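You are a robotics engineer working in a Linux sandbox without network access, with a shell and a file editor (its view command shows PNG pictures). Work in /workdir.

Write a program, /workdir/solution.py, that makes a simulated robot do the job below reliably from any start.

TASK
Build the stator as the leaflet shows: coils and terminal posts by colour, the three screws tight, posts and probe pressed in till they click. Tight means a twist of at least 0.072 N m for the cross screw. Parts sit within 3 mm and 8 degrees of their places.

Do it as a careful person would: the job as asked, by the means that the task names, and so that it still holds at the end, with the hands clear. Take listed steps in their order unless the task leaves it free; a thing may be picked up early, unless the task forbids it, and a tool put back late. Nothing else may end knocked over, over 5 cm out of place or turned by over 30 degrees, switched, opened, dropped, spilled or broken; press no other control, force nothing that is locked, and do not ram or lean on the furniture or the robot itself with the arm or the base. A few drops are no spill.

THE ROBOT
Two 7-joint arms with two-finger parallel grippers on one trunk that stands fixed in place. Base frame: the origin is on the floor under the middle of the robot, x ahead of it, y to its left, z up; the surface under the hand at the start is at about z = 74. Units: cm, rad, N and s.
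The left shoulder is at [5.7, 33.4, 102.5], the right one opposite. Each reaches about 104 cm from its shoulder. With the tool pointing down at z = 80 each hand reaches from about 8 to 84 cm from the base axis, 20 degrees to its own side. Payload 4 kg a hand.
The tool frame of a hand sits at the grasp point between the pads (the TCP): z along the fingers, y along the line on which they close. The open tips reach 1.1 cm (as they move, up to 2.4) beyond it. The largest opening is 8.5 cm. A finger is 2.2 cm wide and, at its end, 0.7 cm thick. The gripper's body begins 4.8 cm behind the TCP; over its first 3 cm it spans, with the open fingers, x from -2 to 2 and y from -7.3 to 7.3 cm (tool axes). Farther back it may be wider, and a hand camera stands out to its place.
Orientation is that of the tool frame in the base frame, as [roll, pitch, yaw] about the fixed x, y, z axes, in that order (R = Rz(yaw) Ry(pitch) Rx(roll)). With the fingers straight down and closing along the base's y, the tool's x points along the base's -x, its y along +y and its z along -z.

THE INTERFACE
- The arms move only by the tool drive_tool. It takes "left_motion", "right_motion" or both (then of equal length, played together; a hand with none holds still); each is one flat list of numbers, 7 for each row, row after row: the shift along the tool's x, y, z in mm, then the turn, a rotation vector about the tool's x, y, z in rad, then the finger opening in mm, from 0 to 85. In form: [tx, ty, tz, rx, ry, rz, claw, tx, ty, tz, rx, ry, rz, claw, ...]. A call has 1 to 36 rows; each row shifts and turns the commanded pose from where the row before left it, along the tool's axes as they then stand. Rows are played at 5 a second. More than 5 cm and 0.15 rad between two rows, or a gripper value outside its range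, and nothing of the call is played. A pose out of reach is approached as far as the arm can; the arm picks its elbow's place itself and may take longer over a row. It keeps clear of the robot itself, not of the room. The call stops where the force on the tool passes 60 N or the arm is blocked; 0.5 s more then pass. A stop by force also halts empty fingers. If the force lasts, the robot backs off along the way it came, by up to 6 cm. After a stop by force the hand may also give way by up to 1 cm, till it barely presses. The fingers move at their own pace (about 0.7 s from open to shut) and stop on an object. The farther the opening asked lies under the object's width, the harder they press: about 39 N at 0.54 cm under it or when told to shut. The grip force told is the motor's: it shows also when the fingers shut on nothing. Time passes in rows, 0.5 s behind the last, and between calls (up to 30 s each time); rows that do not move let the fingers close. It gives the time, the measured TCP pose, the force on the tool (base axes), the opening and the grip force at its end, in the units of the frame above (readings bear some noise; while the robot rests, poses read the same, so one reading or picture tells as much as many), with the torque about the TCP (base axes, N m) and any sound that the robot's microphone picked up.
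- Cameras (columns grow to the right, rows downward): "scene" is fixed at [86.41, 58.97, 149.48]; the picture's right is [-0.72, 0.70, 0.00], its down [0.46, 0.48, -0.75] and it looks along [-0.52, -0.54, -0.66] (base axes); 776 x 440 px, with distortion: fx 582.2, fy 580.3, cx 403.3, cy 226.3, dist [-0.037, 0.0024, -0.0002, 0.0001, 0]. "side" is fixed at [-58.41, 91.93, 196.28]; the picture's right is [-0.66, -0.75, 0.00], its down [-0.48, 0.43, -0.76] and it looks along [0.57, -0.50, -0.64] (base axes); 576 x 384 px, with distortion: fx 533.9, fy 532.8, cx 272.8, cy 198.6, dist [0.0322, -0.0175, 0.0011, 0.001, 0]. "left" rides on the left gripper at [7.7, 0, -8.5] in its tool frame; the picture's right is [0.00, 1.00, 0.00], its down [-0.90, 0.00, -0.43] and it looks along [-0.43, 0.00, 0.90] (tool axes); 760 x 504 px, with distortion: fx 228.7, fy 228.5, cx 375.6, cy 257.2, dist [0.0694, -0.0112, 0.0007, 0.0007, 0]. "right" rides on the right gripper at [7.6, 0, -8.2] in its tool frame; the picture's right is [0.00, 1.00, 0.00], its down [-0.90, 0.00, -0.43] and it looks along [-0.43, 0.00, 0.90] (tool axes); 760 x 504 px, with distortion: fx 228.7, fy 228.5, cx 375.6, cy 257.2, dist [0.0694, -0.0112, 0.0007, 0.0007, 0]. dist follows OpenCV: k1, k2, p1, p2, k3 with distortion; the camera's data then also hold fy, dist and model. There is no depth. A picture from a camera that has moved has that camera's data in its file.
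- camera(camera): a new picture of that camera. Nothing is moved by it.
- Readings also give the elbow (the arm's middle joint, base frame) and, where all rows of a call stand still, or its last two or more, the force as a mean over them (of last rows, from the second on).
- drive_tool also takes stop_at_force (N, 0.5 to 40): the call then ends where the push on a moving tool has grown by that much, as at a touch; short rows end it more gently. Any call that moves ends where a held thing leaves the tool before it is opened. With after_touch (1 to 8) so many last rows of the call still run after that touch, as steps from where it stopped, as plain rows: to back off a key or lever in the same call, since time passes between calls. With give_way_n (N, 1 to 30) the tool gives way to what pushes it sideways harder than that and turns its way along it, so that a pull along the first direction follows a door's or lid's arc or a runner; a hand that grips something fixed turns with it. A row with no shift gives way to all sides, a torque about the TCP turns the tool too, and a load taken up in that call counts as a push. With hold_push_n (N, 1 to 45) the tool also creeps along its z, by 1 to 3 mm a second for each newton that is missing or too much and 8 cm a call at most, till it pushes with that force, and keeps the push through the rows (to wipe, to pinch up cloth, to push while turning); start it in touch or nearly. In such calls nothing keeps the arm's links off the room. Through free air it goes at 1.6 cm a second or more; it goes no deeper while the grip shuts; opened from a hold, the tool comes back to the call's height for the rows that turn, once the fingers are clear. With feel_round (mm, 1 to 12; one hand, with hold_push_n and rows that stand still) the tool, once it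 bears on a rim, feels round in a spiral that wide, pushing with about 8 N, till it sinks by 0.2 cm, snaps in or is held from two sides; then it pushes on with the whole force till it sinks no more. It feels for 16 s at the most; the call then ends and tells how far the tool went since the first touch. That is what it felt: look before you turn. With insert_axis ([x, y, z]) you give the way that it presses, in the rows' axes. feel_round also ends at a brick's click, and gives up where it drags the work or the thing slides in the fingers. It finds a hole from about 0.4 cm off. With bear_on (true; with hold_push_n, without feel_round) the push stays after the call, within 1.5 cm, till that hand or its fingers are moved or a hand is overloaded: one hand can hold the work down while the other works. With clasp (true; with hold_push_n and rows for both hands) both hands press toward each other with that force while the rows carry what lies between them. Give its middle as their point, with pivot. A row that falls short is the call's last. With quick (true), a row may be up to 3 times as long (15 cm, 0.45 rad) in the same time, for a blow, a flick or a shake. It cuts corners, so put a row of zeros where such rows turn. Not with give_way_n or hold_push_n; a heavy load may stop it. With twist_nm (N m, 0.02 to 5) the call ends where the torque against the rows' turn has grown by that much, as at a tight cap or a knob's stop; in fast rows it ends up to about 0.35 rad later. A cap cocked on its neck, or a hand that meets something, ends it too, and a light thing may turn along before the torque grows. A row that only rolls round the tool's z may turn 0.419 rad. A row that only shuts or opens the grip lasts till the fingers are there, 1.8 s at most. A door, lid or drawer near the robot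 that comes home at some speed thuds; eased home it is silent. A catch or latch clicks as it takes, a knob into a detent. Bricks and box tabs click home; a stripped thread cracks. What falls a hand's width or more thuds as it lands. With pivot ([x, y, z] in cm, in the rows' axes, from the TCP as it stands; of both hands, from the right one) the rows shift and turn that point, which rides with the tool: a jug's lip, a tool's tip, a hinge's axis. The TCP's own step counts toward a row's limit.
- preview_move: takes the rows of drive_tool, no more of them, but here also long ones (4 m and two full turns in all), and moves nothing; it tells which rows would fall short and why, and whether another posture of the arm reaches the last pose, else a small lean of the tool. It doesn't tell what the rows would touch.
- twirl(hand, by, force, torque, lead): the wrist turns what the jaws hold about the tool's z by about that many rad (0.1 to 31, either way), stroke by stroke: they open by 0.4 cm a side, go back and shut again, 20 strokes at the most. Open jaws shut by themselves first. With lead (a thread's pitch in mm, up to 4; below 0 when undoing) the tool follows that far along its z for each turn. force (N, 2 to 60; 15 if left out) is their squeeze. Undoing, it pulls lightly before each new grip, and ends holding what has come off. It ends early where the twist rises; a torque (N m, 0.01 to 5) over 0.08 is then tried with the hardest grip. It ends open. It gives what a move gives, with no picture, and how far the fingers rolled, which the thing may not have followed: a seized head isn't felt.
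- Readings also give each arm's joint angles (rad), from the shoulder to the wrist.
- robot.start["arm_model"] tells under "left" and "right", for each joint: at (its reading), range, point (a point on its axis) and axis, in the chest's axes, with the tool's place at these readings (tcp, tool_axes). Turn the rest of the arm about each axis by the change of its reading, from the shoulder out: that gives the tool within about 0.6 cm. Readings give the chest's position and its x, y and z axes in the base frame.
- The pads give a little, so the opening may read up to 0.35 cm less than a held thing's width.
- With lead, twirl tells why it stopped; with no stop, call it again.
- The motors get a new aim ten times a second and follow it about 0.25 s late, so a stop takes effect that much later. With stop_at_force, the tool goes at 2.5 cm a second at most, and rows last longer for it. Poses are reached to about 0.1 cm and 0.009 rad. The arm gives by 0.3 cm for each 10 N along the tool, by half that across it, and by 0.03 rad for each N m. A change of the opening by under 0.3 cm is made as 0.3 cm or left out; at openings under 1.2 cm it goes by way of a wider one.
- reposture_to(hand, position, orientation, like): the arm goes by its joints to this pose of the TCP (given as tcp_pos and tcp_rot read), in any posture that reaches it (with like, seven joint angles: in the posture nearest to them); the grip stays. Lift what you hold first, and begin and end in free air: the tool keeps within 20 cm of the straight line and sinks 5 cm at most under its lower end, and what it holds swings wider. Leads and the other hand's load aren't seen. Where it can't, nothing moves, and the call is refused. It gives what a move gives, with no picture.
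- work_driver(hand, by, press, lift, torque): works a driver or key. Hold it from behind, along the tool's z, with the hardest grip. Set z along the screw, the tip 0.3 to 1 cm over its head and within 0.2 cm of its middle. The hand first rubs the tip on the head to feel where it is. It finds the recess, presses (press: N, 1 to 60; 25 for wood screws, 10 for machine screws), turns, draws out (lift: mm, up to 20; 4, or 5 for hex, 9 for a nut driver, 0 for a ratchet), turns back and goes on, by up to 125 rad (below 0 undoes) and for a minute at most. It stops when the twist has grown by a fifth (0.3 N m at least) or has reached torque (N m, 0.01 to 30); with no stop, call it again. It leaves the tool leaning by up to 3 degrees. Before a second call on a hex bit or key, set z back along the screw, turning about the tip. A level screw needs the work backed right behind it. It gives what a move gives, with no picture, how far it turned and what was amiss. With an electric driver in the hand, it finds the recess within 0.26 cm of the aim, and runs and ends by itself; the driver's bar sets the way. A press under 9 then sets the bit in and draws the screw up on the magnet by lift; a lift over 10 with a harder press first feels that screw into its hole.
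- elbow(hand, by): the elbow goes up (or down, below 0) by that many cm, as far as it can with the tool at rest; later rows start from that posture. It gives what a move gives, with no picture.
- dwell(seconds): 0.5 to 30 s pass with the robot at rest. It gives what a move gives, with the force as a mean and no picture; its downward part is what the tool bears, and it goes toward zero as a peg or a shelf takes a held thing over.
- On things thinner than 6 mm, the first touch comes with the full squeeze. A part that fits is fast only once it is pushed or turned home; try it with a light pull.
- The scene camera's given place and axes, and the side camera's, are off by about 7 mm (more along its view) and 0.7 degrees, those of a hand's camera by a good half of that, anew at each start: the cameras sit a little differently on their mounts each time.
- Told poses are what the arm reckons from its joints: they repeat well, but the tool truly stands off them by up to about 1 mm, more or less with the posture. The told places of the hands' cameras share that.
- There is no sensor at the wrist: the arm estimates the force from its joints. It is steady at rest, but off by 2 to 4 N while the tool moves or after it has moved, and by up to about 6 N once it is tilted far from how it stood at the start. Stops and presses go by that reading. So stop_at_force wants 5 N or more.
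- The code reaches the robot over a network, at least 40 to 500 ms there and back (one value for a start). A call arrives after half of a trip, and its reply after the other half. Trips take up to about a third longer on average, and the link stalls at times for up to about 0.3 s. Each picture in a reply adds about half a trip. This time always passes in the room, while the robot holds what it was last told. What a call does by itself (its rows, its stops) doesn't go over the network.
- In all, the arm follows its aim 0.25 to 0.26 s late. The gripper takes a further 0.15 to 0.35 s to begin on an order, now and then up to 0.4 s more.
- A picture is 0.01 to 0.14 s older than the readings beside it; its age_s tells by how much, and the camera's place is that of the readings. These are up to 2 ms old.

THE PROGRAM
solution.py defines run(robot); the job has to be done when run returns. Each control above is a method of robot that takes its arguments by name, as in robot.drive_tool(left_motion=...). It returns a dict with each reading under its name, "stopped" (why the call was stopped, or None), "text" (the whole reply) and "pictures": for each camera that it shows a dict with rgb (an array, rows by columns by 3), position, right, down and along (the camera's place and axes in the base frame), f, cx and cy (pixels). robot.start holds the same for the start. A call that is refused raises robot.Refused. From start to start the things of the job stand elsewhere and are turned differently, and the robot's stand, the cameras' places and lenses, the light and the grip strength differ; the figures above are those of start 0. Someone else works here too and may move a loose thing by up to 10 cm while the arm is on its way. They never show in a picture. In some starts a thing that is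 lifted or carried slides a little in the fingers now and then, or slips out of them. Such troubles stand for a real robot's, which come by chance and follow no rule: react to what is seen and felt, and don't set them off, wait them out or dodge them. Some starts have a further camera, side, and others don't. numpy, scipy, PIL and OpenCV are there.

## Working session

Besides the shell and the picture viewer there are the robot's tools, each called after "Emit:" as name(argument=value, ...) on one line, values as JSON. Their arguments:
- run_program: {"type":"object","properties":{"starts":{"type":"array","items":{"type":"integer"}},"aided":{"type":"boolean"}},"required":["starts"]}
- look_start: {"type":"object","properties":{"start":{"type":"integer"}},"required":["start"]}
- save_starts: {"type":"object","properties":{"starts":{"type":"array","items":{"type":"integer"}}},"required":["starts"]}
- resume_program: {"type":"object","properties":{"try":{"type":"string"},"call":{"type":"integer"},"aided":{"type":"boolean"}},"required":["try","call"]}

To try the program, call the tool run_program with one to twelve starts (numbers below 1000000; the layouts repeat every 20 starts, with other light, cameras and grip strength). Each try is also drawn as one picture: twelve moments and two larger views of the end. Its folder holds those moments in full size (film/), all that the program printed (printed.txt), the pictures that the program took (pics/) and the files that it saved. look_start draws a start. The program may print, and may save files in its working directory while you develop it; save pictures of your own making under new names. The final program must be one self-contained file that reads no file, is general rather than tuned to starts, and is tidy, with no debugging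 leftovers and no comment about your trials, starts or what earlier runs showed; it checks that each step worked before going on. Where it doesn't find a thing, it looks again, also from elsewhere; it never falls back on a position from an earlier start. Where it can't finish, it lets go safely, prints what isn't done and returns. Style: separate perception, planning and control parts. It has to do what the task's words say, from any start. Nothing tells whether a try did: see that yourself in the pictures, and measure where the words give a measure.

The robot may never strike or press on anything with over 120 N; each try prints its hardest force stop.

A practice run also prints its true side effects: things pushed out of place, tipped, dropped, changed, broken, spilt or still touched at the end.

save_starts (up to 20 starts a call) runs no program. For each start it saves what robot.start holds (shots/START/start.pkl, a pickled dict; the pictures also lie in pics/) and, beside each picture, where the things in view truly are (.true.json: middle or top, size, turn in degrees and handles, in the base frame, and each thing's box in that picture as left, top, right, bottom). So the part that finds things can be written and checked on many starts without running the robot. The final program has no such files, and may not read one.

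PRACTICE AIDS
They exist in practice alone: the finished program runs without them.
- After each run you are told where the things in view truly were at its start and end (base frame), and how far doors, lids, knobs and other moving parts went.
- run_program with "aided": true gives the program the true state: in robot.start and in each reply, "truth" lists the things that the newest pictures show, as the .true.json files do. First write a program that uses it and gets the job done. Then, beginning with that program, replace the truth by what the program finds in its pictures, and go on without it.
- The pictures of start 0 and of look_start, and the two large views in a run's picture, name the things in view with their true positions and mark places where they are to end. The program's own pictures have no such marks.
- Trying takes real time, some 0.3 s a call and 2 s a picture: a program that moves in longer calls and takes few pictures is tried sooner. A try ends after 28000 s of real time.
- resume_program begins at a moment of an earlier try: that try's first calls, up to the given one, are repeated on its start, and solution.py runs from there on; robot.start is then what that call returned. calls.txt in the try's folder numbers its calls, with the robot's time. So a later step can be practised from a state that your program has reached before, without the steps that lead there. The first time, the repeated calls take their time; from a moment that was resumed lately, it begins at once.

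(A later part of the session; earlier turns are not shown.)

```bash
cd /workdir; cat src/32_tasks.py
```

```text
HOVER, CARRY, BACK_OFF = 8.0, 3.0, 5.0
# How far a hand may lean, and by how much that is turned aside from the way to its shoulder.
LEANS = rad([(0, 0), (7, 0), (13, 0), (20, 0), (27, 0), (10, 75), (10, -75), (20, 75), (20, -75)])


@dataclass
class Grasp:
    """The tool's pose in a part's frame once shut on it, the part's width there, and the opening before.

    A low grasp has its fingertips so near the bench that they first feel for it; then it may sidle towards the part.
    Slack is doubt about the width. For a lengthwise grasp it doesn't matter which end is which.
    Fingers that shut on nothing try again, deeper by the reserve.
    """
    tool: np.ndarray
    width: float
    opening: float
    cost: float = 0.0
    low: bool = False
    slack: float = 0.0
    sidle: float = 0.0
    lengthwise: bool = False
    reserve: float = 0.0


def radial_grasps(angle, inner, outer, tips, leans=(0,)):
    """Grasps from above across a curved part, between two radii."""
    width = outer - inner
    return [Grasp(turn(z=angle) @ upright(inner + width / 2, 0, tips, yaw) @ turn(y=lean) @ frame(DOWN)
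                  @ shift(z=-fingertip(width)), width, width + 1.1, 8 * abs(lean))
            for yaw in (-np.pi / 2, np.pi / 2) for lean in leans]


COIL_GRASPS = radial_grasps(0, COIL_OUTER - COIL_WIDTH, COIL_OUTER, COIL_GRIP, rad([0, -9, 9]))
RING_GRASPS = [grasp for angle in rad([0, 68, 112, 180, 235, 305])
               for grasp in radial_grasps(angle, np.sqrt(RING_INNER ** 2 - PAD_HALF_WIDTH ** 2), RING_OUTER, 0.15)]


def low_grasps(thing, ground, held, width, opening, toward, leans):
    """Grasps with the fingertips down at the bench; the hand leans toward a point, for more reach or room.

    Ground is a frame on the bench between the pads, which must reach past the held points of the thing.
    """
    centre, held = ground[:3, 3], apply(thing.pose, held)
    corners = [(x * PAD_HALF_WIDTH, y * (opening / 2 + PAD_THICKNESS), fingertip(opening))
               for x in (-1, 1) for y in (-1, 1)]
    grasps = []
    for flip, (lean, aside) in itertools.product((0, np.pi), leans):
        tool = ground @ turn(z=flip) @ frame(DOWN) @ shift(z=-fingertip(width))
        tool = leaned(tool, np.r_[centre[:2], held[:, 2].max()], apply(about(centre, turn(z=aside)), toward), lean)
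        tool = raised(tool, centre[2] + 0.08 - apply(tool, corners)[:, 2].min())
        depth = fingertip(width) - apply(inverse(tool), held)[:, 2].max()
        if depth > 0.15:
            grasps.append(Grasp(inverse(thing.pose) @ tool, width, opening, 4 * lean + ramp(depth, 0.4, 0), True))
    return grasps


def below(thing, station):
    """A frame on the bench below a height on a lying peg, with x towards its head."""
    return thing.pose @ inverse(thing.kind.rest) @ shift(x=station - thing.kind.peg.length / 2)


def footing(thing):
    """The height of what a lying peg or coil rests on."""
    if thing.kind.peg:
        return below(thing, 0)[2, 3]
    return apply(thing.pose, np.r_[COIL_CORNERS, COIL_CORNERS + COIL_TOP * UP])[:, 2].min()


def cross_grasps(thing, station, play, shoulder, leans):
    """Grasps across a lying peg, with the pads' middle at a height on it."""
    peg = thing.kind.peg
    low, high, radius, _ = max((section for section in peg.sections
                                if section[0] < station + 0.8 and section[1] > station - 0.8), key=lambda s: s[2])
    if peg.width(station - PAD_HALF_WIDTH - 0.1, station + PAD_HALF_WIDTH + 0.1) > 2 * radius + 0.2:
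        return []
    held = np.clip(station + 0.7 * (peg is SCREW), low, high)
    return low_grasps(thing, below(thing, station), [held * UP], 2 * radius, 2 * radius + play, shoulder, leans)


def toppled_grasps(thing, shoulder):
    """Grasps across a coil that has fallen over. A hand that leans toward the pin can stand it up again.

    Both fingers must get down to the bench, or the coil rolls out from under the higher one.
    """
    held = [(COIL_MIDDLE[0], 0, 2.8)]
    middle, corners = apply(thing.pose, held[0]), apply(thing.pose, COIL_CORNERS + 2.8 * UP)
    ground = upright(*middle[:2], footing(thing), np.arctan2(thing.pose[1, 2], thing.pose[0, 2]))
    sides = apply(inverse(ground), corners)[:, 1]
    ground = ground @ shift(y=(sides.min() + sides.max()) / 2)
    ways = ((apply(ground, (50, 0, 0)), rad([(8, 0), (15, 0), (25, 0), (35, 0), (45, 0)])),
            (apply(ground, (-50, 0, 0)), rad([(10, 0), (20, 0), (30, 0)])), (shoulder, LEANS))
    grasps = [grasp for toward, leans in ways for grasp in low_grasps(thing, ground, held, 3.45, 5.5, toward, leans)]
    slopes = [abs((thing.pose @ grasp.tool)[2, 1]) for grasp in grasps]
    return [replace(grasp, cost=0.3 * grasp.cost + 8 * slope, slack=0.4)
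            for grasp, slope in zip(grasps, slopes) if slope < 0.13]


def perch_grasps(thing, shoulder):
    """Wide grasps across a peg that doesn't lie on the bench, whose pose is known less well."""
    peg = thing.kind.peg
    if thing.kind.is_small:
        return [replace(grasp, slack=0.75, lengthwise=True)
                for grasp in low_grasps(thing, below(thing, peg.length / 2), [peg.middle], 1.3, 2.7, shoulder, LEANS)]
    grasps = []
    for station, pitch, flip in itertools.product((peg.waist, 15.0, 17.5, 8.0), rad([0, -15, 15, -30, 30]), (0, np.pi)):
        width = peg.width(station - PAD_HALF_WIDTH, station + PAD_HALF_WIDTH)
        tool = shift(z=station) @ turn(y=pitch + np.pi / 2) @ turn(z=flip) @ shift(z=1.3 - fingertip(width))
        grasps.append(Grasp(tool, width, width + 2.4, abs(pitch) + 0.3 * abs(station - peg.waist), slack=0.4))
    return grasps


def waist_grasps(thing, shoulder):
    """Grasps of a lying peg that leave its head free for the other hand."""
    peg = thing.kind.peg
    return cross_grasps(thing, peg.waist, 1.1, shoulder, LEANS[:1] if peg is SCREW else LEANS[:2])


def head_grasp(peg, lean):
    """The grasp from beyond a peg's head. A leaning hand holds it nearer the pads' lower corner."""
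    width = peg.width(peg.neck, peg.neck + PAD_LENGTH)
    tool = shift(z=peg.neck) @ turn(y=lean) @ frame(DOWN) @ shift(np.clip(2 * lean, -0.5, 0.5), 0, -fingertip(width))
    return Grasp(tool, width, width + 1.3, 8 * abs(lean), reserve=0.25)


def spun(grasp, count=12):
    """A grasp of a peg, from all sides."""
    return [replace(grasp, tool=turn(z=yaw) @ grasp.tool) for yaw in np.arange(count) * 2 * np.pi / count]


def head_grasps(peg):
    return [grasp for lean in rad([0, -10, 10, -20, 20]) for grasp in spun(head_grasp(peg, lean))]


def any_grasps(thing, shoulder):
    """All the ways to take a thing up as it lies or stands."""
    peg = thing.kind.peg
    if thing.kind is RING:
        return RING_GRASPS
    if not peg:
        return COIL_GRASPS if thing.stands else toppled_grasps(thing, shoulder)
    if thing.stands:
        return head_grasps(peg)
    if peg is DRIVER:
        return [replace(grasp, cost=grasp.cost + 0.25 * abs(station - peg.waist))
                for station in (peg.waist, 16.6, 8.8, 6.0, 3.2)
                for grasp in cross_grasps(thing, station, 1.3, shoulder, LEANS)]
    return [grasp for station in np.arange(-0.3, peg.length + 0.5, 0.45)
            for grasp in cross_grasps(thing, station, 0.8, shoulder, LEANS)]


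def end_grasps(thing, shoulder):
    """Grasps from end to end, for a peg or coil that lies along something. They may be askew and off the middle."""
    if thing.stands or thing.kind is SCREWDRIVER:
        return []
    peg = thing.kind.peg
    ends = np.array([0 * UP, peg.length * UP] if peg else [(COIL_MIDDLE[0], 0, z) for z in (0, 5.7)])
    first, last = apply(thing.pose, ends)
    middle = upright(*(first + last)[:2] / 2, footing(thing), np.arctan2(*(last - first)[1::-1]) + np.pi / 2)
    length, doubt, grasps = ends[1, 2], 0 if peg else 0.5, []
    for skew, side in itertools.product((0, -0.3, 0.3, -0.6, 0.6), (0, -0.6, 0.6, -1.3, 1.3)):
        width = length * np.cos(skew) + (0.5 if peg else 2.0) * abs(skew)
        grasps += [replace(grasp, cost=grasp.cost + 1 + abs(side) + 2 * abs(skew), slack=doubt + 0.4 * abs(skew),
                           sidle=0.7 * abs(side), lengthwise=True)
                   for grasp in low_grasps(thing, middle @ turn(z=skew) @ shift(x=side), ends, width,
                                           min(width + 1.3 + doubt, WIDEST), shoulder, LEANS[:5])]
    return grasps


def restings(kind, by_head):
    """How a thing may be left on the bench, best first, with its middle over the origin and the bench at zero.

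    A peg that is held by its head is left aslant on its tip, to lie down.
    """
    poses = [shift(z=0.1) @ turn(y=0.3)] if by_head else [guise.rest for guise in (kind, *kind.toppled)]
    return [shift(*apply(pose, kind.middle) * [-1, -1, 0]) @ pose for pose in poses]


@dataclass
class Transfer:
    """A way for an arm to take a thing up, with the posture above it; then perhaps a goal and its posture."""
    cost: float
    arm: object
    thing: Thing
    grasp: Grasp
    first: np.ndarray
    goal: int = None
    last: np.ndarray = None


def plan_picks(arm, planner, thing, grasps):
    """The ways for an arm to take a thing up, best first. Those like one that was tried in vain come late."""
    tools = [thing.pose @ grasp.tool for grasp in grasps if not thing.defies_grip]
    postures, costs = planner.descents(tools, [grasp.opening for grasp in grasps], HOVER)
    costs += [sum(1.0 * all(np.less(apart(tool, vain), (1.5, 0.4))) for vain in thing.tried[1:]) for tool in tools]
    return sorted((Transfer(cost + grasp.cost, arm, thing, grasp, posture)
                   for grasp, posture, cost in zip(grasps, postures, costs) if np.isfinite(cost)),
                  key=lambda pick: pick.cost)


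def plan_placing(picks, planner, goals):
    """The best of the picks that can be brought to one of some goals, or None."""
    pairs = list(itertools.product(picks, range(len(goals))))
    postures, costs = planner.descents([goals[k] @ pick.grasp.tool for pick, k in pairs],
                                       [pick.grasp.width + 0.5 for pick, _ in pairs], HOVER)
    return cheapest(replace(pick, cost=pick.cost + cost + 0.04 * np.abs(posture - pick.first).sum(), goal=k,
                            last=posture) for (pick, k), posture, cost in zip(pairs, postures, costs))


def cheapest(plans):
    return min((plan for plan in plans if plan and np.isfinite(plan.cost)), key=lambda plan: plan.cost, default=None)


@dataclass
class Stance:
    """A pose of the tool, and the posture in which the arm comes to it or above it."""
    cost: float
    arm: object
    tool: np.ndarray
    posture: np.ndarray


def plan_stance(arm, planner, tools, gap, height, costs=0.0):
    """The best of some poses for the tool to come down to from a height."""
    postures, more = planner.descents(tools, [gap] * len(tools), height)
    best = np.argmin(more + costs)
    return Stance((more + costs)[best], arm, tools[best], postures[best])


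def plan_poke(arm, planner, point, tip, gap, height, heading=0.0):
    """The best way to bring a tip, given in the tool frame, down on a point, leaning as little as can be."""
    for lean in rad(np.r_[0:17:2, 22, 28]):
        tools = [leaned(upright(*point, yaw) @ frame(DOWN) @ shift(*-tip), point, planner.kinematics.shoulder, lean)
                 for yaw in heading + np.arange(12) * np.pi / 6]
        stance = plan_stance(arm, planner, tools, gap, height, 30 * lean)
        if np.isfinite(stance.cost):
            break
    return stance


def viewpoints(arm, planner, target, depth):
    """For each of twelve yaws, the best stance to look down on a point from."""
    leans = np.array([0, 0.25, 0.5])
    poses = [leaned(upright(*target, yaw) @ frame(DOWN) @ shift(-4, 0, -depth), target, planner.kinematics.shoulder,
                    lean) for yaw in np.arange(12) * np.pi / 6 for lean in leans]
    postures, costs = planner.postures(poses)
    costs = np.where(planner.hand_room(poses, 4.0) > 2.5, costs, np.inf).reshape(12, -1) + 2 * leans
    return [Stance(costs.flat[k], arm, poses[k], postures[k]) for k in np.arange(12) * len(leans) + costs.argmin(1)]


def views_all_round(stances, roll):
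    """Up to three of twelve viewpoints whose yaws differ widely, in the order of least turning from a roll."""
    triples = [[stance for stance in (stances[(first + k * apart_by) % 12] for k in range(3))
                if np.isfinite(stance.cost)] for first in range(12) for apart_by in (3, 4)]

    def cost(triple):
        rolls = [stance.posture[6] for stance in triple]
        return sum(stance.cost - 3 for stance in triple) + 0.05 * (max(rolls, default=0) - min(rolls, default=0))

    return sorted(min(triples, key=cost), key=lambda stance: -stance.posture[6] * np.sign(roll))


@dataclass
class Meeting:
    """Where a peg stands upright between a level hand at its waist and a hand at its head."""
    pose: np.ndarray
    waist: Grasp
    level: Stance
    above: Stance


def plan_meeting(giver, level, taker, above, kind, waist, head, spots):
    """Plans a handover over one of some (x, y, z, cost), given both arms with their planners and grasps."""
    facing = turn(z=-np.arctan2(waist.tool[1, 2], waist.tool[0, 2]))
    height = (facing @ waist.tool)[2, 3]
    poses = np.array([upright(x, y, z - height, heading) for x, y, z, _ in spots
                      for heading in np.arange(16) * np.pi / 8])
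    tools, extra = poses @ facing @ waist.tool, np.repeat(np.array(spots)[:, 3], 16)
    inward = -tools[:, 1, 2] * np.sign(level.kinematics.shoulder[1])
    roomy = np.flatnonzero((inward > 0.6) & (level.hand_room(tools, waist.opening) > 2.5)
                           & (level.surroundings.clearance(place_balls(poses, kind.balls)) > 2.5))
    postures, costs = level.stroke_costs([[tools[k], tools[k] @ shift(z=-BACK_OFF)] for k in roomy])
    costs += extra[roomy] + 0.6 * ramp(postures[:, 5], 0.9, 0.3)
    for index in np.argsort(costs)[:np.isfinite(costs).sum()]:
        pose, stance = poses[roomy[index]], Stance(costs[index], giver, tools[roomy[index]], postures[index])
        balls = np.r_[level.kinematics.links(stance.posture)[0] + [0, 0, 0, 4],
                      place_balls(stance.tool, hand_balls(waist.width))[0]]
        beside = Planner(above.kinematics, above.joints, above.surroundings.with_balls(balls))
        heads = [pose @ turn(z=side * np.pi / 2) @ head.tool for side in (-1, 1)]
        other = plan_stance(taker, beside, heads, head.opening, HOVER)
        if np.isfinite(other.cost):
            return Meeting(pose @ facing, waist, stance, other)
    return None
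```

```bash
cd /workdir; cat src/44_handler.py src/42_lookout.py
```

```text
class Handler:
    """Takes things up, passes them from hand to hand and sets them down."""

    def __init__(self, lookout):
        self.lookout, self.mover, self.rig, self.scene = lookout, lookout.mover, lookout.rig, lookout.scene
        self.homes, self.meeting = {}, None

    def plan_transfer(self, things, goals, into=None):
        """The best way to bring one of some things to one of some goals, by either arm, or None."""
        plans = []
        for arm, thing in itertools.product(self.rig.arms, things):
            planner, shoulder = self.mover.planner(arm, thing), arm.kinematics.shoulder
            grasps = perch_grasps if self.scene.is_perched(thing) else any_grasps
            picks = (plan_picks(arm, planner, thing, grasps(thing, shoulder))
                     or plan_picks(arm, planner, thing, end_grasps(thing, shoulder)))
            plans.append(plan_placing(picks[:18], self.mover.planner(arm, into or thing), goals))
        return self.mover.handiest(plans)

    def spare_poses(self, thing, rest):
        """Poses for a thing on free bench, where both arms reach well and have room.

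        A coil that is left lying points its pin at the robot, from where it is easiest to stand up.
        """
        yaws = rad([160, 180, 200] if thing.kind.toppled and rest[2, 2] < 0.8 else np.arange(0, 360, 60))
        spots = self.scene.free_spots(4)
        reach = np.max([distance(spots, arm.kinematics.shoulder) for arm in self.rig.arms], 0)
        costs = (3 * ramp(np.abs(reach - 52), 6, 30) + ramp(room_from(self.scene.solids(), spots + 4 * UP), 14, 3)
                 + 0.5 * self.scene.risk(spots + HOVER * UP) + 0.01 * distance(spots, thing.middle))
        poses = np.array([upright(*spot, yaw) @ rest for spot in spots[np.argsort(costs)[::3]] for yaw in yaws])
        return poses[self.scene.has_room(thing.kind, poses)][:30]

    def pick(self, plan):
        """Takes a thing up. Gives False, with the hand empty, if it isn't as planned or isn't gripped."""
        arm, thing, grasp = plan.arm, plan.thing, plan.grasp
        planned = thing.pose @ grasp.tool
        arm.grip(grasp.opening)
        self.mover.send(arm, raised(planned, HOVER), plan.first)
        if not self.lookout.confirm(arm.look(), thing):
            note("NOT THERE", thing.kind.name, thing.middle)
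            return False
        if grasp.lengthwise and apart(planned, thing.pose @ grasp.tool)[1] > np.pi / 2:
            thing.pose = about(thing.middle, turn(z=np.pi)) @ thing.pose
        tool = thing.pose @ grasp.tool
        length, angle = apart(planned, tool)
        note("pick", thing.kind.name, arm.name, thing.middle, round(thing.score, 2), np.round([length, angle, grasp.width, grasp.cost], 2), len(thing.tried))
        as_planned = (length < 2 and angle < (0.8 if grasp.lengthwise else 0.3)
                      and plan_picks(arm, self.mover.planner(arm, thing), thing, [grasp]))
        thing.tried += (tool,)
        if not as_planned:
            return False
        self.homes.setdefault(thing.kind, thing.pose)
        if not self.take(arm, thing, grasp):
            return False
        self.scene.take_out(thing)
        arm.rise(HOVER if thing.kind is SCREWDRIVER and self.scene.is_perched(thing) else CARRY)
        return True

    def take(self, arm, thing, grasp):
        """Goes down to a thing from above it and grips it, or else goes up again. Tells which."""
        tool = thing.pose @ grasp.tool
        arm.glide(raised(tool, HOVER - 1))
        if grasp.low:
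            arm.glide(tool @ shift(z=-4.5), 1.5)
            height = arm.touch(tool, 0.8, -0.7, -tool[:3, 2])
            if grasp.sidle and height < 0.35:
                way = unit(tool[:3, 0] * [1, 1, 0]) * np.sign(apply(inverse(grasp.tool), thing.kind.middle)[0])
                arm.glide(shift(*grasp.sidle * way) @ arm.pose, 0.1, stop_at_force=6)
        else:
            if not arm.glide(tool, 1.0, stop_at_force=9)["stopped"]:
                arm.settle(tool)
            height = arm.pose[2, 3] - tool[2, 3]
        offset = (inverse(tool) @ arm.pose)[:3, 3] * [1, 0, not grasp.low]
        gripped = height < 0.35 and arm.close_on(grasp)
        note("gripped", gripped, round(height, 2), arm.gap, arm.force)
        if not gripped:
            arm.grip(grasp.opening)
            arm.glide(tool @ shift(z=-4.5), 1.5)
            arm.glide(raised(tool, HOVER))
            return False
        arm.load = Thing(thing.kind, shift(*-offset) @ inverse(grasp.tool))
        return True

    def draw_out(self, peg):
        """Lifts a peg out of its hole by the head, with a light pull only. Gives the arm, or None if it stays in."""
        plan = self.mover.handiest(pick for arm in self.rig.arms
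                                   for pick in plan_picks(arm, self.mover.planner(arm), peg, head_grasps(peg.kind.peg)))
        if not plan:
            return None
        arm, tool = plan.arm, peg.pose @ plan.grasp.tool
        arm.grip(plan.grasp.opening)
        self.mover.send(arm, raised(tool, HOVER), plan.first)
        if self.take(arm, peg, plan.grasp):
            if arm.glide(raised(arm.pose, 1.2), 0.08, stop_at_force=5)["stopped"]:
                arm.glide(tool, 0.15, stop_at_force=9)
                self.let_go(arm, 0.6)
            arm.rise(CARRY)
        return arm if arm.load else None

    @staticmethod
    def let_go(arm, play):
        arm.load = None
        arm.grip(arm.gap + play)

    def put_down(self, arm, poses):
        """Sets the load down on the bench in the best of some poses. Tells whether any is in reach."""
        tools = [arm.tool_for(pose) for pose in poses]
        stance = tools and plan_stance(arm, self.mover.planner(arm), tools, arm.gap + 1, CARRY)
        if not stance or not np.isfinite(stance.cost):
            return False
        self.mover.go_over(stance, CARRY)
        height = arm.touch(stance.tool, 1.2, -0.6)
        note("put down", round(height, 2), arm.held.middle)
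        if height > 2.2:
            arm.rise(HOVER - height)
            raise Setback(f"something is in the way of the {arm.load.kind.name}")
        thing, by_head = Thing(arm.load.kind, stance.tool @ arm.load.pose, views=4), arm.holds_head
        self.let_go(arm, 1.1)
        arm.glide(arm.pose @ shift(z=-3), 1.5)
        arm.glide(raised(stance.tool, HOVER))
        if by_head or height > 0.9:
            self.lookout.follow(thing)
        else:
            self.scene.things.append(thing)
        return True

    def set_aside(self, arm):
        """Lays the load down on free bench."""
        if arm.load.kind is SCREWDRIVER and arm.holds_head:
            arm = self.pass_back(arm)
        for rest in restings(arm.load.kind, arm.holds_head):
            if self.put_down(arm, self.spare_poses(arm.held, rest)):
                return
        raise Setback(f"there is no room for the {arm.load.kind.name}")

    def shed(self, arm):
        """Lowers the load as it is held, if possible over free bench, and lets go. Gives the thing."""
        spots = self.scene.free_spots(5)
        with contextlib.suppress(Refusal):
            self.mover.skim(arm, spots[np.argsort(distance(spots, arm.held.middle))[:60:5]])
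        arm.glide(raised(arm.pose, self.scene.bench - arm.pose[2, 3]), 0.5, stop_at_force=6)
        thing = arm.held
        self.let_go(arm, 1.5)
        arm.rise(HOVER)
        return thing

    def move(self, thing, poses):
        """Tries to move a thing to one of some poses on the bench. Tells whether a way for that is known."""
        plan = self.plan_transfer([thing], poses)
        if plan and self.pick(plan) and not self.put_down(plan.arm, poses):
            self.set_aside(plan.arm)
        return plan is not None

    def restage(self, things):
        """Moves one of some things to where both hands can get at it, standing a coil up if that can be done."""
        def moved(thing):
            rests = restings(thing.kind, thing.kind.peg and thing.stands)
            return any(self.move(thing, self.spare_poses(thing, rest)) for rest in rests)

        if not any(moved(thing) for thing in things):
            thing = things[self.lookout.inspections % len(things)]
            if self.lookout.inspect(thing) and not moved(thing):
                thing.tried = ()
                if not (thing.kind.peg and thing.stands):
                    self.drag(thing)

    def drag(self, thing):
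        """Draws a thing that can't be gripped where it lies into the open, with shut fingertips on top of it."""
        balls = place_balls(thing.pose, thing.kind.balls)[0]
        tops = balls[:, :3] + balls[:, 3:] * UP
        top, others = tops[tops[:, 2] > tops[:, 2].max() - 0.1].mean(0), self.scene.solids(thing)
        ways = circle(3.0, 36, 0)
        room = sum(np.minimum(room_from(others, balls[:, :3] + part * ways[:, None]).min(1), 5) for part in (0.4, 1))
        way = ways[np.argmax(room - 0.3 * self.scene.risk(top + ways) - 0.02 * np.linalg.norm(top + ways, axis=1))]
        stances = (self.mover.handiest(plan_poke(arm, self.mover.planner(arm, thing), top + part * way,
                                                 fingertip(0) * UP, 0, 4, np.arctan2(way[1], way[0]))
                                       for arm in self.rig.arms) for part in (0, 0.15, 0.25))
        stance = next(filter(None, stances), None)
        self.mover.go_over(stance, 4)
        arm = stance.arm
        arm.grip(0)
        height = arm.touch(stance.tool, 1.5, self.scene.bench - top[2] - 0.3)
        if top[2] + height < self.scene.bench + RACK_TOP * self.scene.is_perched(thing) + 0.25:
            self.scene.marks.append(replace(thing))
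        else:
            arm.glide(shift(*way - 0.1 * UP) @ arm.pose, 1.0)
        note("dragged", thing.kind.name, thing.middle, round(height, 2), way, arm.pose[:3, 3] - stance.tool[:3, 3], arm.force)
        arm.rise(HOVER)
        self.lookout.inspect(thing)

    def free_hands(self):
        """Draws the hands up out of whatever they were at, and empties them."""
        for arm in self.rig.arms:
            if arm.pose[2, 2] < -0.5 and arm.pose[2, 3] < 103:
                arm.rise(4)
        for arm in self.rig.arms:
            if arm.load:
                self.set_aside(arm)

    def take_by_head(self, kind, holds):
        """Gets a peg into a hand by one of some (arm, head grasp), and gives that arm.

        A lying peg is stood up by the other hand; one that lies awkwardly is first laid elsewhere.
        """
        if not holds:
            raise Setback(f"no hand reaches the place for the {kind.name}")
        bearable = min(head.cost for _, head in holds) + 3
        for _ in range(8):
            things = self.lookout.find_head(kind)
            options = [(pick, head) for thing in things for arm, head in holds
                       for pick in self.plan_first_grip(thing, arm, head)[:1]]
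            plan, head = min(options, key=lambda option: option[0].cost, default=(None, None))
            if not plan or plan.cost > bearable:
                self.restage(things)
                bearable = np.inf
            elif self.pick(plan):
                return plan.arm if plan.thing.stands else self.pass_on(plan.arm, head)
        raise Setback(f"the {kind.name} couldn't be picked up")

    def plan_first_grip(self, thing, arm, head):
        """The picks by which a peg can come into a head grasp of an arm."""
        if self.scene.is_perched(thing):
            return []
        if thing.stands:
            return plan_picks(arm, self.mover.planner(arm, thing), thing, spun(head))
        grasps = [replace(grasp, cost=grasp.cost + head.cost)
                  for grasp in waist_grasps(thing, arm.other.kinematics.shoulder)]
        return plan_picks(arm.other, self.mover.planner(arm.other, thing), thing, grasps)

    def meeting_spots(self):
        """Places in the air, each with its risk."""
        spots = np.array([(x, y, self.scene.bench + z) for x in (36, 44, 51, 58, 64) for y in (-22, -11, 0, 11, 22)
                          for z in (9, 13.5, 16.5, 21)])
        return np.c_[spots, self.scene.risk(spots)]

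    def pass_on(self, giver, head):
        """Stands a peg up and lets the other hand take it by the head. Gives that arm."""
        taker, kind = giver.other, giver.load.kind
        waist = Grasp(inverse(giver.load.pose), giver.gap, giver.gap + 1.4, slack=0.1)
        meeting = self.meeting = plan_meeting(giver, self.mover.planner(giver), taker, self.mover.planner(taker),
                                              kind, waist, head, self.meeting_spots())
        if not meeting:
            raise Setback("the hands find no place to meet")
        self.mover.go_over(meeting.level, 0)
        taker.grip(head.opening)
        self.mover.travel(taker, raised(meeting.above.tool, HOVER), meeting.above.posture)
        self.hand_over(giver, taker, head, giver.held.pose @ inverse(meeting.pose) @ meeting.above.tool)
        return taker

    def pass_back(self, giver):
        """Undoes the last handover, though the peg may have slid since. Gives the arm that then holds it."""
        taker, meeting = giver.other, self.meeting
        tool = giver.tool_for(meeting.pose)
        tool = raised(tool, max(meeting.above.tool[2, 3] - tool[2, 3], 0))
        self.mover.go_over(replace(meeting.above, tool=tool), HOVER)
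        self.mover.unhindered(giver.glide(tool, 1.0, stop_at_force=9))
        giver.settle(tool)
        taker.grip(meeting.waist.opening)
        waiting = meeting.level.tool @ shift(z=-BACK_OFF)
        self.mover.travel(taker, waiting, taker.kinematics.solve(waiting, meeting.level.posture)[0][0])
        self.hand_over(giver, taker, meeting.waist, meeting.level.tool)
        return taker

    def hand_over(self, giver, taker, grasp, tool):
        """The taker, which waits short of a tool pose, goes there and takes the giver's load by a grasp."""
        waiting = taker.pose
        taker.glide(tool @ shift(z=-BACK_OFF), 1.5)
        met = taker.glide(tool, 0.6, stop_at_force=7)["stopped"]
        if not met:
            taker.settle(tool)
        pose = inverse(taker.pose) @ giver.held.pose
        if apart(taker.pose, tool)[0] > 0.35 or not taker.close_on(grasp):
            note("HANDOVER FAILED", met, taker.gap)
            taker.grip(grasp.opening)
            taker.glide(waiting, 1.5)
            raise Setback("the handover failed")
        note("taker gap", taker.gap, bool(met), taker.force, giver.force)
        pose[1, 3] = 0
        back_off = HOVER if giver.holds_head else BACK_OFF
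        taker.load = Thing(giver.load.kind, pose)
        self.let_go(giver, 1.2)
        giver.glide(giver.pose @ shift(z=-back_off), 1.5)


SURVEY = ((38, 12), (62, 12), (62, 42), (36, 45))


class Lookout:
    """Takes the hands' cameras to where things can be seen."""

    def __init__(self, mover):
        self.mover, self.rig, self.scene = mover, mover.rig, mover.scene
        self.hint, self.visits, self.inspections, self.deadline = None, Counter(), 0, np.inf

    def survey(self):
        """Looks over the bench with both hands' cameras and calibrates them."""
        views = []
        for arm in self.rig.arms:
            arm.glide(raised(arm.pose, max(105 - arm.pose[2, 3], 0)), claw=2.0)
        for arm, side in zip(self.rig.arms, (1, -1)):
            for x, y in SURVEY:
                self.mover.send(arm, shift(x, side * y, 105) @ frame(DOWN))
                views.append(arm.look())
            calibrate_colours(views[-4:])
            calibrate_by_pads(views[-4::2])
        self.scene.things.clear()
        self.scene.find_leaflet(views)
        self.scene.take_in(views, BIG_TO_SMALL)
        housing, levels = self.find(HOUSING)[0], []
        for arm in self.rig.arms[::-1]:
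            levels.append(self.feel_bench(arm))
            stances = viewpoints(arm, self.mover.planner(arm), housing.middle + 4 * UP, 12)
            close = [self.view_from(stance) for stance in views_all_round(stances, arm.joints[6])]
            housing.pose = calibrate_by_housing(close, raised(housing.pose, levels[-1] - housing.pose[2, 3]))
            note("calibrated", arm.name, arm.mount.error, housing.pose[:3, 3], np.degrees(yaw_of(housing.pose)), len(close))
        self.scene.bench, self.scene.surveyed = np.mean(levels), True
        self.scene.find_leaflet(views)

    def feel_bench(self, arm):
        """The height at which an arm's fingertips meet the bench."""
        tip, housing = fingertip(arm.gap) * UP, self.scene.housing.middle
        for spot in self.mover.over_bare_bench(arm, tip, CARRY, lambda spots: distance(spots, housing)
                                               + 0.3 * distance(spots, arm.kinematics.shoulder)):
            height = arm.touch(shift(*spot - apply(arm.pose, tip)) @ arm.pose, 1.0, -1.2)
            note("bench", arm.name, spot, round(height, 2), arm.gap)
            arm.rise(HOVER)
            if abs(height) < 0.7:
                return spot[2] + height
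        raise Setback("the bench can't be felt")

    def view_from(self, stance):
        self.mover.go_over(stance, 0)
        return stance.arm.look()

    def look_at(self, target, depth, side=None):
        """A view down on a point, if possible from one of three sides, else from the handiest."""
        stances = [replace(stance, cost=stance.cost + 10 * (side not in (None, k // 4))) for arm in self.rig.arms
                   for k, stance in enumerate(viewpoints(arm, self.mover.planner(arm), target, depth))]
        return self.view_from(self.mover.handiest(stances))

    def search(self, kind, looks, enough):
        """Looks about the bench, beginning near the hint, until there is enough of a kind."""
        spots = grid(np.arange(26, 90, 14), np.arange(-70, 71, 14), self.scene.bench)
        spots = spots[self.scene.on_bench(spots, 6) > 0.3]
        hint = spots.mean(0) if self.hint is None else self.hint
        for _ in range(looks):
            if enough():
                return
            spot = min(spots, key=lambda spot: distance(spot, hint) + 45 * self.visits[tuple(spot)])
            self.visits[tuple(spot)] += 1
            self.scene.strays.add(kind)
            try:
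                view = self.look_at(spot, 18, sum(self.visits.values()) % 3)
            except Setback:
                continue
            self.scene.take_in([view], [kind, *self.scene.missing()])
            note("searched", kind.name, spot, [(t.middle, round(t.score, 2)) for t in self.scene.loose(kind)])

    def find(self, kind):
        """The things of a kind that lie about; at least one."""
        self.search(kind, 80, lambda: self.scene.loose(kind) or self.rig.clock > self.deadline)
        if not self.scene.loose(kind) or self.rig.clock > self.deadline:
            raise Missing(f"no {kind.name} is to be had")
        return self.scene.loose(kind)

    def find_head(self, kind):
        """Finds pegs, and looks at a lying post until it is plain which of its ends is the head."""
        for _ in range(5):
            peg = self.find(kind)[0]
            if not peg.has_like_ends or peg.lead > 0.1:
                break
            self.inspect(peg)
            note("lead", peg.lead, peg.pose[:3, 2])
        return self.find(kind)

    def follow(self, thing):
        """Looks for a thing that has got away."""
        self.hint, self.visits = thing.middle, Counter()
        others = self.scene.loose(thing.kind)[:self.scene.wanted(thing.kind) - 1]
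        self.scene.things = [other for other in self.scene.things if other.kind is not thing.kind] + others
        self.search(thing.kind, 8, lambda: thing.kind not in self.scene.missing())

    def confirm(self, view, thing):
        """Finds a thing again in a close view, or else notes where it was expected. Missing things may be there too."""
        found = self.scene.check(view, thing)
        self.scene.take_in([view], self.scene.missing())
        if not found:
            self.hint = thing.middle
        return found

    def inspect(self, thing):
        """Takes a close look at a thing, from another side each time. Tells whether it is there."""
        self.inspections += 1
        return self.confirm(self.look_at(thing.middle, 12, self.inspections % 3), thing)

    def review_housing(self):
        """Looks at the housing from above, and again until it is where it is thought to be."""
        for depth in (16, 24, 14):
            if self.scene.check_housing(self.look_at(self.scene.housing.middle + 4 * UP, depth)):
                break

    def check_load(self, arm, view):
        """Sees how a coil or the ring sits in the fingers."""
        kind = arm.load.kind
        found = in_fingers(view, kind, arm.load.pose)
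        note("in hand", kind.name, round(found.share, 2), apply(found.pose, kind.middle) - arm.load.middle, rotation_between(arm.load.pose, found.pose) * 57.3)
        if found.share < 0.35:
            raise Setback(f"the {kind.name} sits badly in the fingers")
        arm.load.pose = found.pose
        note_truth(self.rig, arm.held)

    def check_housing(self, arm, view):
        """Checks the housing's place in a view past an arm's load. If it isn't there, the arm looks from higher up."""
        if not self.scene.check_housing(view.behind(arm.held.solids)):
            arm.rise(HOVER)
            self.scene.check_housing(arm.look().behind(arm.held.solids))
            raise Setback("the housing has been moved")
        note("housing", self.scene.housing.middle, self.scene.ring and self.scene.ring.pose[:2, 3])

    def check_seat(self, arm, kind, seat):
        """Looks at a part just let go at its seat. Gives None if it lies there, else the pose that it has."""
        for side in (None, 0, 1, 2):
            try:
                view = arm.look() if side is None else self.look_at(self.scene.housing.middle + 5 * UP, 10, side)
            except Setback:
                continue
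            self.scene.check_housing(view.behind(placed(self.scene.housing.pose @ seat, kind.solids)))
            pose = self.scene.housing.pose @ seat
            found = in_seat(view, kind, pose)
            off = inverse(pose) @ found.pose
            note("seated", round(found.share, 2), apply(off, kind.middle) - kind.middle, rotation_between(pose, found.pose) * 57.3)
            note_truth(self.rig, Thing(kind, pose))
            if found.share > 0.5:
                height, tilt = apply(off, kind.middle)[2] - kind.middle[2], angle_between(off[:3, 2], UP)
                slack = 1 if kind is RING else 2
                return None if height < 0.45 * slack and tilt < 0.06 * slack else found.pose
        raise Lost(Thing(kind, self.scene.housing.pose @ seat))
```

```bash
cd /workdir; cat src/30_planning.py; cat dev/exp/e27.py dev/exp/e25.py
```

```text
# ======================================================================================
# Planning: what the arms can reach, what is in their way, and how to get there
# ======================================================================================

class Kinematics:
    """One arm's model. All methods work on many postures at once."""

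    def __init__(self, model, chest):
        self.zero = np.array(model["at"])
        self.low, self.high = np.array(model["range"]).T + np.array([[0.1], [-0.1]])
        self.low[[3, 5]], self.high[0] = (0.22, 0.15), 1.22
        self.points = apply(chest, model["point"])
        self.axes = unit(np.array(model["axis"]) @ chest[:3, :3].T)
        tool_axes = Rotation.from_matrix(np.array(model["tool_axes"]).T).as_matrix()
        self.tool = chest @ frame(tool_axes, model["tcp"])
        self.shoulder = self.points[1]
        self.column = np.array([[*(self.shoulder - depth * UP), 5.5] for depth in (0, 8, 16, 24)])

    def forward(self, joints):
        """The joints' places and axes, and the tool's pose."""
        angles = np.atleast_2d(joints) - self.zero
        moved = np.tile(np.eye(4), (len(angles), 1, 1))
        points, axes = [], []
        for angle, point, axis in zip(angles.T, self.points, self.axes):
            points.append(moved[:, :3, :3] @ point + moved[:, :3, 3])
            axes.append(moved[:, :3, :3] @ axis)
            cross = np.cross(np.eye(3), axis)
            link = np.tile(np.eye(4), (len(angles), 1, 1))
            link[:, :3, :3] += (np.sin(angle)[:, None, None] * cross
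                                + (1 - np.cos(angle))[:, None, None] * (cross @ cross))
            link[:, :3, 3] = point - link[:, :3, :3] @ point
            moved = moved @ link
        return np.stack(points, 1), np.stack(axes, 1), moved @ self.tool

    def solve(self, poses, seeds, rounds=30):
        """Postures near the seeds that reach the poses, and which of them do."""
        joints = np.clip(np.atleast_2d(seeds), self.low, self.high)
        poses = np.broadcast_to(poses, (len(joints), 4, 4))
        for count in range(rounds + 1):
            points, axes, tools = self.forward(joints)
            twist = Rotation.from_matrix(poses[:, :3, :3] @ tools[:, :3, :3].transpose(0, 2, 1))
            error = np.c_[(poses[:, :3, 3] - tools[:, :3, 3]) / 30, twist.as_rotvec()]
            if count == rounds:
                return joints, np.linalg.norm(error, axis=1) < 0.002
            columns = np.concatenate([np.cross(axes, tools[:, None, :3, 3] - points) / 30, axes], 2)
            jacobian = columns.transpose(0, 2, 1)
            damping = 1e-4 + 0.05 * (error ** 2).sum(1)
            pseudo = columns @ np.linalg.inv(jacobian @ columns + damping[:, None, None] * np.eye(6))
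            ease = -0.3 * self.strain(joints)[1] * (count < rounds - 8)
            change = ease + (pseudo @ (error - (jacobian @ ease[..., None])[..., 0])[..., None])[..., 0]
            change /= np.maximum(1, np.abs(change).max(1, keepdims=True) / 0.5)
            joints = np.clip(joints + change, self.low, self.high)

    def carry(self, places, seeds):
        """Postures that bring the tool to places with the wrist left as in the seeds, and which do."""
        joints, moving = np.array(seeds), [0, 1, 3]
        for _ in range(12):
            points, axes, tools = self.forward(joints)
            error = places - tools[:, :3, 3]
            columns = np.cross(axes, tools[:, None, :3, 3] - points)[:, moving]
            system = columns @ columns.transpose(0, 2, 1) + 30 * np.eye(3)
            joints[:, moving] += np.clip(np.linalg.solve(system, columns @ error[..., None])[..., 0], -0.3, 0.3)
            joints = np.clip(joints, self.low, self.high)
        return joints, np.linalg.norm(error, axis=1) < 4

    def strain(self, joints):
        """How far the elbow is swung out and joints crowd their limits; also the gradient."""
        over = np.maximum(joints - self.high + 0.35, 0) - np.maximum(self.low + 0.35 - joints, 0)
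        swing = joints * [0, 0, 1, 0, 0, 0, 0]
        return (2 * over ** 2 + 0.25 * swing ** 2).sum(-1), 4 * over + 0.5 * swing

    def seeds(self, pose):
        """Elbow-up postures that face the pose, with the wrist turned various ways."""
        wrist = apply(pose, [0, 0, -31]) - self.points[0]
        heading = np.clip(np.arctan2(wrist[1], wrist[0]) * np.sign(self.axes[0, 2]), -2, 2)
        rolls = (0,) if pose[2, 2] < -0.8 else (-1.7, 1.7)
        return np.array([[heading, 0.7, 0, 1.5, roll, 1.1, spin] for roll in rolls for spin in (-2, 0, 2)])

    def links(self, joints):
        """Balls (x, y, z, radius) along the upper arm and forearm."""
        points = self.forward(joints)[0]
        centres = np.stack([points[:, a] + t * (points[:, b] - points[:, a])
                            for a, b in ((1, 3), (3, 5)) for t in np.linspace(0.2, 1, 5)], 1)
        return np.concatenate([centres, np.full(centres.shape[:2] + (1,), 5.5)], 2)


def hand_balls(gap):
    """Balls (x, y, z, radius) that cover the hand and wrist, in the tool frame."""
    tip, half, skin = fingertip(gap), gap / 2, PAD_THICKNESS / 2
    finger = [(x, half + skin, tip - z, skin)
              for x in np.linspace(-1, 1, 4) * (PAD_HALF_WIDTH - skin) for z in (skin, 1.0, 1.7, 2.4)]
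    finger += [(0, half + 0.8, tip - 3.9, 1.3), (0, half + 1.5, tip - 5.4, 1.7),
               (0, 3.3 + gap / 4, -5.5, 2.0), (0, 4.0 + gap / 7, -8.0, 2.0), (0, 1.6, -7.0, 2.3),
               (7.8, 1.2, -9.0, 2.6)]
    wrist = [(0, 0, z, 4.8) for z in (-12, -16, -20, -25, -30)] + [(6, 0, -17, 3.5), (4.5, 0, -10.5, 2.4)]
    return np.r_[finger, np.array(finger) * [1, -1, 1, 1], wrist]


class Surroundings:
    """What an arm has to keep clear of: the bench, convex solids and the other arm's balls."""

    def __init__(self, bench, solids, balls):
        self.bench, self.solids, self.balls = bench, solids, balls

    def with_balls(self, balls):
        return Surroundings(self.bench, self.solids, np.r_[self.balls, balls])

    def clearance(self, balls):
        """The least room that each set of balls has."""
        centres, radii = balls[..., :3], balls[..., 3]
        room = room_from(self.solids, centres)
        if len(self.balls):
            squares = ((centres ** 2).sum(-1)[..., None] - 2 * centres @ self.balls[:, :3].T
                       + (self.balls[:, :3] ** 2).sum(-1))
            room = np.minimum(room, (np.sqrt(np.maximum(squares, 0)) - self.balls[:, 3]).min(-1))
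        above = centres[..., 2] - self.bench + np.where(radii < 0.5, 1.0, 0.0)
        return (np.minimum(room, above) - radii).min(-1)


class Planner:
    """Finds postures and routes for one arm, as it stands, in given surroundings."""

    def __init__(self, kinematics, joints, surroundings):
        self.kinematics, self.joints, self.surroundings = kinematics, joints, surroundings

    def hand_room(self, poses, gap):
        return self.surroundings.clearance(place_balls(poses, hand_balls(gap)))

    def arm_is_clear(self, joints):
        return (self.surroundings.clearance(self.kinematics.links(joints)) > 2) & (np.abs(joints[:, 2]) < 1.6)

    def postures(self, poses):
        """The easiest posture for each pose and its cost, which is infinite out of reach."""
        arm = self.kinematics
        best, costs = np.tile(self.joints, (len(poses), 1)), np.full(len(poses), np.inf)
        near = [k for k, pose in enumerate(poses)
                if np.linalg.norm(apply(pose, [0, 0, -31]) - arm.shoulder) < 73.6]
        if not near:
            return best, costs
        seeds = [np.r_[arm.seeds(poses[k]), [self.joints]] for k in near]
        owners = np.repeat(near, [len(group) for group in seeds])
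        joints, reached = arm.solve(np.array(poses)[owners], np.concatenate(seeds))
        reached &= self.arm_is_clear(joints)
        cost = arm.strain(joints)[0] + 0.04 * np.abs(joints - self.joints).sum(1)
        for owner, posture, value in zip(owners[reached], joints[reached], cost[reached]):
            if value < costs[owner]:
                best[owner], costs[owner] = posture, value
        return best, costs

    def stroke_costs(self, strokes):
        """Postures and costs for strokes: lists of poses, passed in line from the first on."""
        if not len(strokes):
            return np.zeros((0, 7)), np.zeros(0)
        strokes = np.array(strokes)
        postures, costs = self.postures(strokes[:, 0])
        alive = np.flatnonzero(np.isfinite(costs))
        joints = postures[alive]
        for poses in strokes[alive, 1:].transpose(1, 0, 2, 3) if len(alive) else ():
            joints, reached = self.kinematics.solve(poses, joints, 14)
            costs[alive] += np.where(reached & self.arm_is_clear(joints), self.kinematics.strain(joints)[0], np.inf)
        return postures, costs

    def descents(self, tools, gaps, height):
        """Postures at a height above tool poses, and what it costs to go down from there."""
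        room = np.array([self.hand_room(tool, gap)[0] for tool, gap in zip(tools, gaps)])
        postures, costs = np.tile(self.joints, (len(tools), 1)), np.full(len(tools), np.inf)
        free = np.flatnonzero(room > 0.03)
        postures[free], costs[free] = self.stroke_costs([[raised(tools[k], height), tools[k]] for k in free])
        return postures, costs + 0.8 * ramp(room, 1.2, 0)

    def way_is_clear(self, joints, tools, balls, margin):
        """Whether a way keeps its margin, or at least as much room as there is at its ends."""
        room = self.surroundings.clearance(np.concatenate(
            [place_balls(tools, balls), self.kinematics.links(joints)], 1))
        gone = [np.linalg.norm(tools[:, :3, 3] - end[:3, 3], axis=1) for end in tools[[0, -1]]]
        wanted = np.minimum(room[0] + 0.2 * gone[0], room[-1] + 0.2 * gone[1]) - 0.2
        return bool((room >= np.minimum(margin, wanted)).all())

    def hop_is_clear(self, first, last, balls, margin):
        """Whether the arm may go by its joints from one posture to another."""
        count = int(8 + 12 * np.abs(last - first).max())
        joints = np.linspace(first, last, count)
        tools = self.kinematics.forward(joints)[2]
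        path = tools[:, :3, 3]
        return (np.linalg.norm(path - np.linspace(path[0], path[-1], count), axis=1).max() < 16
                and path[:, 2].min() > path[[0, -1], 2].min() - 3.5
                and self.way_is_clear(joints, tools, balls, margin))

    def line_is_clear(self, first, last, balls, margin):
        """Whether the tool may go straight from one pose to another."""
        length, angle = apart(first, last)
        tools, joints = [first] + between(first, last, int(max(length / 2.5, angle / 0.15)) + 1), [self.joints]
        for tool in tools[1:]:
            posture, reached = self.kinematics.solve(tool, joints[-1], 8)
            if not reached[0]:
                return False
            joints.append(posture[0])
        return self.way_is_clear(np.array(joints), np.array(tools), balls, margin)

    def detours(self, goal):
        """Postures between the present one and the goal, higher up or to the side."""
        arm = self.kinematics
        ends = arm.forward([self.joints, goal])[2][:, :3, 3]
        outward = np.array([0, np.sign(arm.shoulder[1]), 0])
        places, seeds = [], []
        for t in np.linspace(0, 1, 7):
            place = ends[0] + t * (ends[1] - ends[0])
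            back = unit((arm.shoulder - place) * [1, 1, 0])
            for lift, draw, side in ((0, 0, 0), (3, 0, 0), (1, 9, 0), (1, -9, 0), (1, -17, 0), (7, 0, 0), (13, 0, 0),
                                     (8, 8, 0), (10, 0, 16), (22, 0, 0), (22, 14, 0), (22, -12, 0)):
                places.append(place + lift * UP + draw * back + side * outward)
                seeds.append(self.joints + t * (goal - self.joints))
        seeds = np.array(seeds)
        seeds[:, 5] = np.maximum(seeds[:, 5], 0.7)
        stops, reached = arm.carry(np.array(places), seeds)
        return stops[reached]

    def lanes(self, goal):
        """Postures all along the way and beside it, with the tool as high and as turned as at either end."""
        seeds = np.array([self.joints, goal])
        tools = self.kinematics.forward(seeds)[2]
        ends = tools[:, :3, 3]
        spots = ends[0] + grid(*[np.arange(-96, 97, 8.0)] * 2, 0)
        spots = np.r_[ends, spots[distance(spots[:, None], np.linspace(*ends, 12)).min(1) < 17]]
        stops = [(frame(tool[:3, :3], (*spot[:2], z)), seed) for tool, seed in zip(tools, seeds) if tool[2, 2] < -0.6
                 for z in np.unique(ends[:, 2].round(1)) for spot in spots]
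        if not stops:
            return seeds[:0]
        postures, reached = self.kinematics.solve(*map(np.array, zip(*stops)), 20)
        return postures[reached & self.arm_is_clear(postures)]

    def hop_costs(self, nodes, risk):
        """What hops between postures cost: their time, or with a load their time and length weighed by risk."""
        times = 2.8 * np.abs(nodes[:, None] - nodes).max(2)
        if not risk:
            return 1.1 + times
        costs, places = np.zeros_like(times), self.kinematics.forward(nodes)[2][:, :3, 3]
        for k, node in enumerate(nodes):
            joints = node + np.array([1, 3, 5])[:, None, None] / 6 * (nodes[k:] - node)
            risks = risk(self.kinematics.forward(joints.reshape(-1, 7))[2]).reshape(3, -1).mean(0)
            lengths = np.linalg.norm(places[k:] - places[k], axis=1)
            costs[k:, k] = costs[k, k:] = 0.3 + (0.2 + times[k, k:] + 0.12 * lengths) * (0.15 + risks)
        return costs

    def route(self, goal, balls, margin, risk=None):
        """Postures that lead to the goal posture by clear hops, or None. Hops are tested as they come in question."""
        stops = np.r_[self.detours(goal), self.lanes(goal)] if risk else self.detours(goal)
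        room = self.surroundings.clearance(place_balls(self.kinematics.forward(np.r_[[goal], stops])[2], balls))
        nodes = np.r_[[self.joints, goal], stops[room[1:] > margin]]
        costs, clear = self.hop_costs(nodes, risk), {}
        for _ in range(400 if risk else 1500):
            following, path = dijkstra(costs, indices=1, return_predecessors=True)[1], [0]
            if following[0] < 0:
                break
            while path[-1] != 1:
                path.append(following[path[-1]])
            for hop in sorted(zip(path, path[1:]), key=min):
                clear[hop] = hop in clear or self.hop_is_clear(*nodes[list(hop)], balls, margin)
                if not clear[hop]:
                    costs[hop] = costs[hop[::-1]] = np.inf
                    break
            else:
                return nodes[path[1:]]
        return self.route(goal, balls, margin) if risk else None

_steps = Job.steps
def run(robot):
    job = Job(robot); sc, h, lk, mv = job.scene, job.handler, job.lookout, job.mover
    steps = job.steps()
    for _ in range(4):
        job.attempt(*steps.pop(0)); checkpoint(job, steps)
    rng = np.random.default_rng(int(abs(robot.start["pictures"]["left"]["f"] * 1000)))
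    seat = shift(z=PILLAR_TOP)
    plan = job.bring(RING, [seat]); arm = plan.arm
    for _ in range(30):
        goal = shift(*polar(rng.uniform(2.5, 8.5), rng.uniform(0, 6.3), rng.uniform(2.5, 5))) @ arm.tool_for(sc.housing.pose @ seat)
        if np.isfinite(mv.planner(arm).postures([goal])[1][0]): break
    arm.glide(raised(goal, arm.pose[2, 3] - goal[2, 3])); arm.glide(goal)
    thing = arm.held; arm.load = None
    arm.grip(arm.gap + 2.5); arm.rise(8)
    note("TEST DROP ring", thing.middle - sc.housing.middle)
    checkpoint(job, steps)
    for side in range(3): lk.look_at(sc.housing.middle + 3 * UP + .5 * (thing.middle - sc.housing.middle) * [1, 1, 0], 16, side)
    checkpoint(job, steps)

_take = Handler.take
def _take_noted(self, arm, thing, grasp):
    ts = [t for t in self.rig.last.get("truth") or [] if "coil" in t["name"] and distance(t["centre"], thing.middle) < 3]
    tool = thing.pose @ grasp.tool
    note("   TAKE stands", thing.stands, "x", thing.pose[:3, 0], "z", thing.pose[:3, 2], "mid", thing.middle, "| tool in thing: at", grasp.tool[:3, 3], "y", grasp.tool[:3, 1], "z", grasp.tool[:3, 2], "w", grasp.width, [(t["centre"], t["size"], t["yaw"], t["tilt"], t["foot_top_z"]) for t in ts])
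    return _take(self, arm, thing, grasp)
Handler.take = _take_noted

def run(robot):
    job = Job(robot); sc = job.scene
    steps = restore(job, job.steps())
    red = COILS["red"]
    sc.things = [t for t in sc.things if t.kind is not red]
    seats = [upright(0, 0, COIL_SEAT, a) for a in POCKETS["red"]]
    sc.fitted.append(Thing(red, seats[0]))
    job.recover(Lost(Thing(red, shift(50, 42, 80))))
    ts = [t["centre"] for t in job.rig.last.get("truth") or [] if "red stator" in t["name"] and distance(t["centre"], sc.housing.middle) < 5]
    note("fitted truth", ts, [apply(sc.housing.pose @ s, COIL_MIDDLE) for s in seats])
    if ts:
        sc.fitted[0] = Thing(red, min(seats, key=lambda s: distance(apply(sc.housing.pose @ s, COIL_MIDDLE), ts[0])))
    job.attempt("red", partial(job.fit_coils, "red"))
    job.finish()
```

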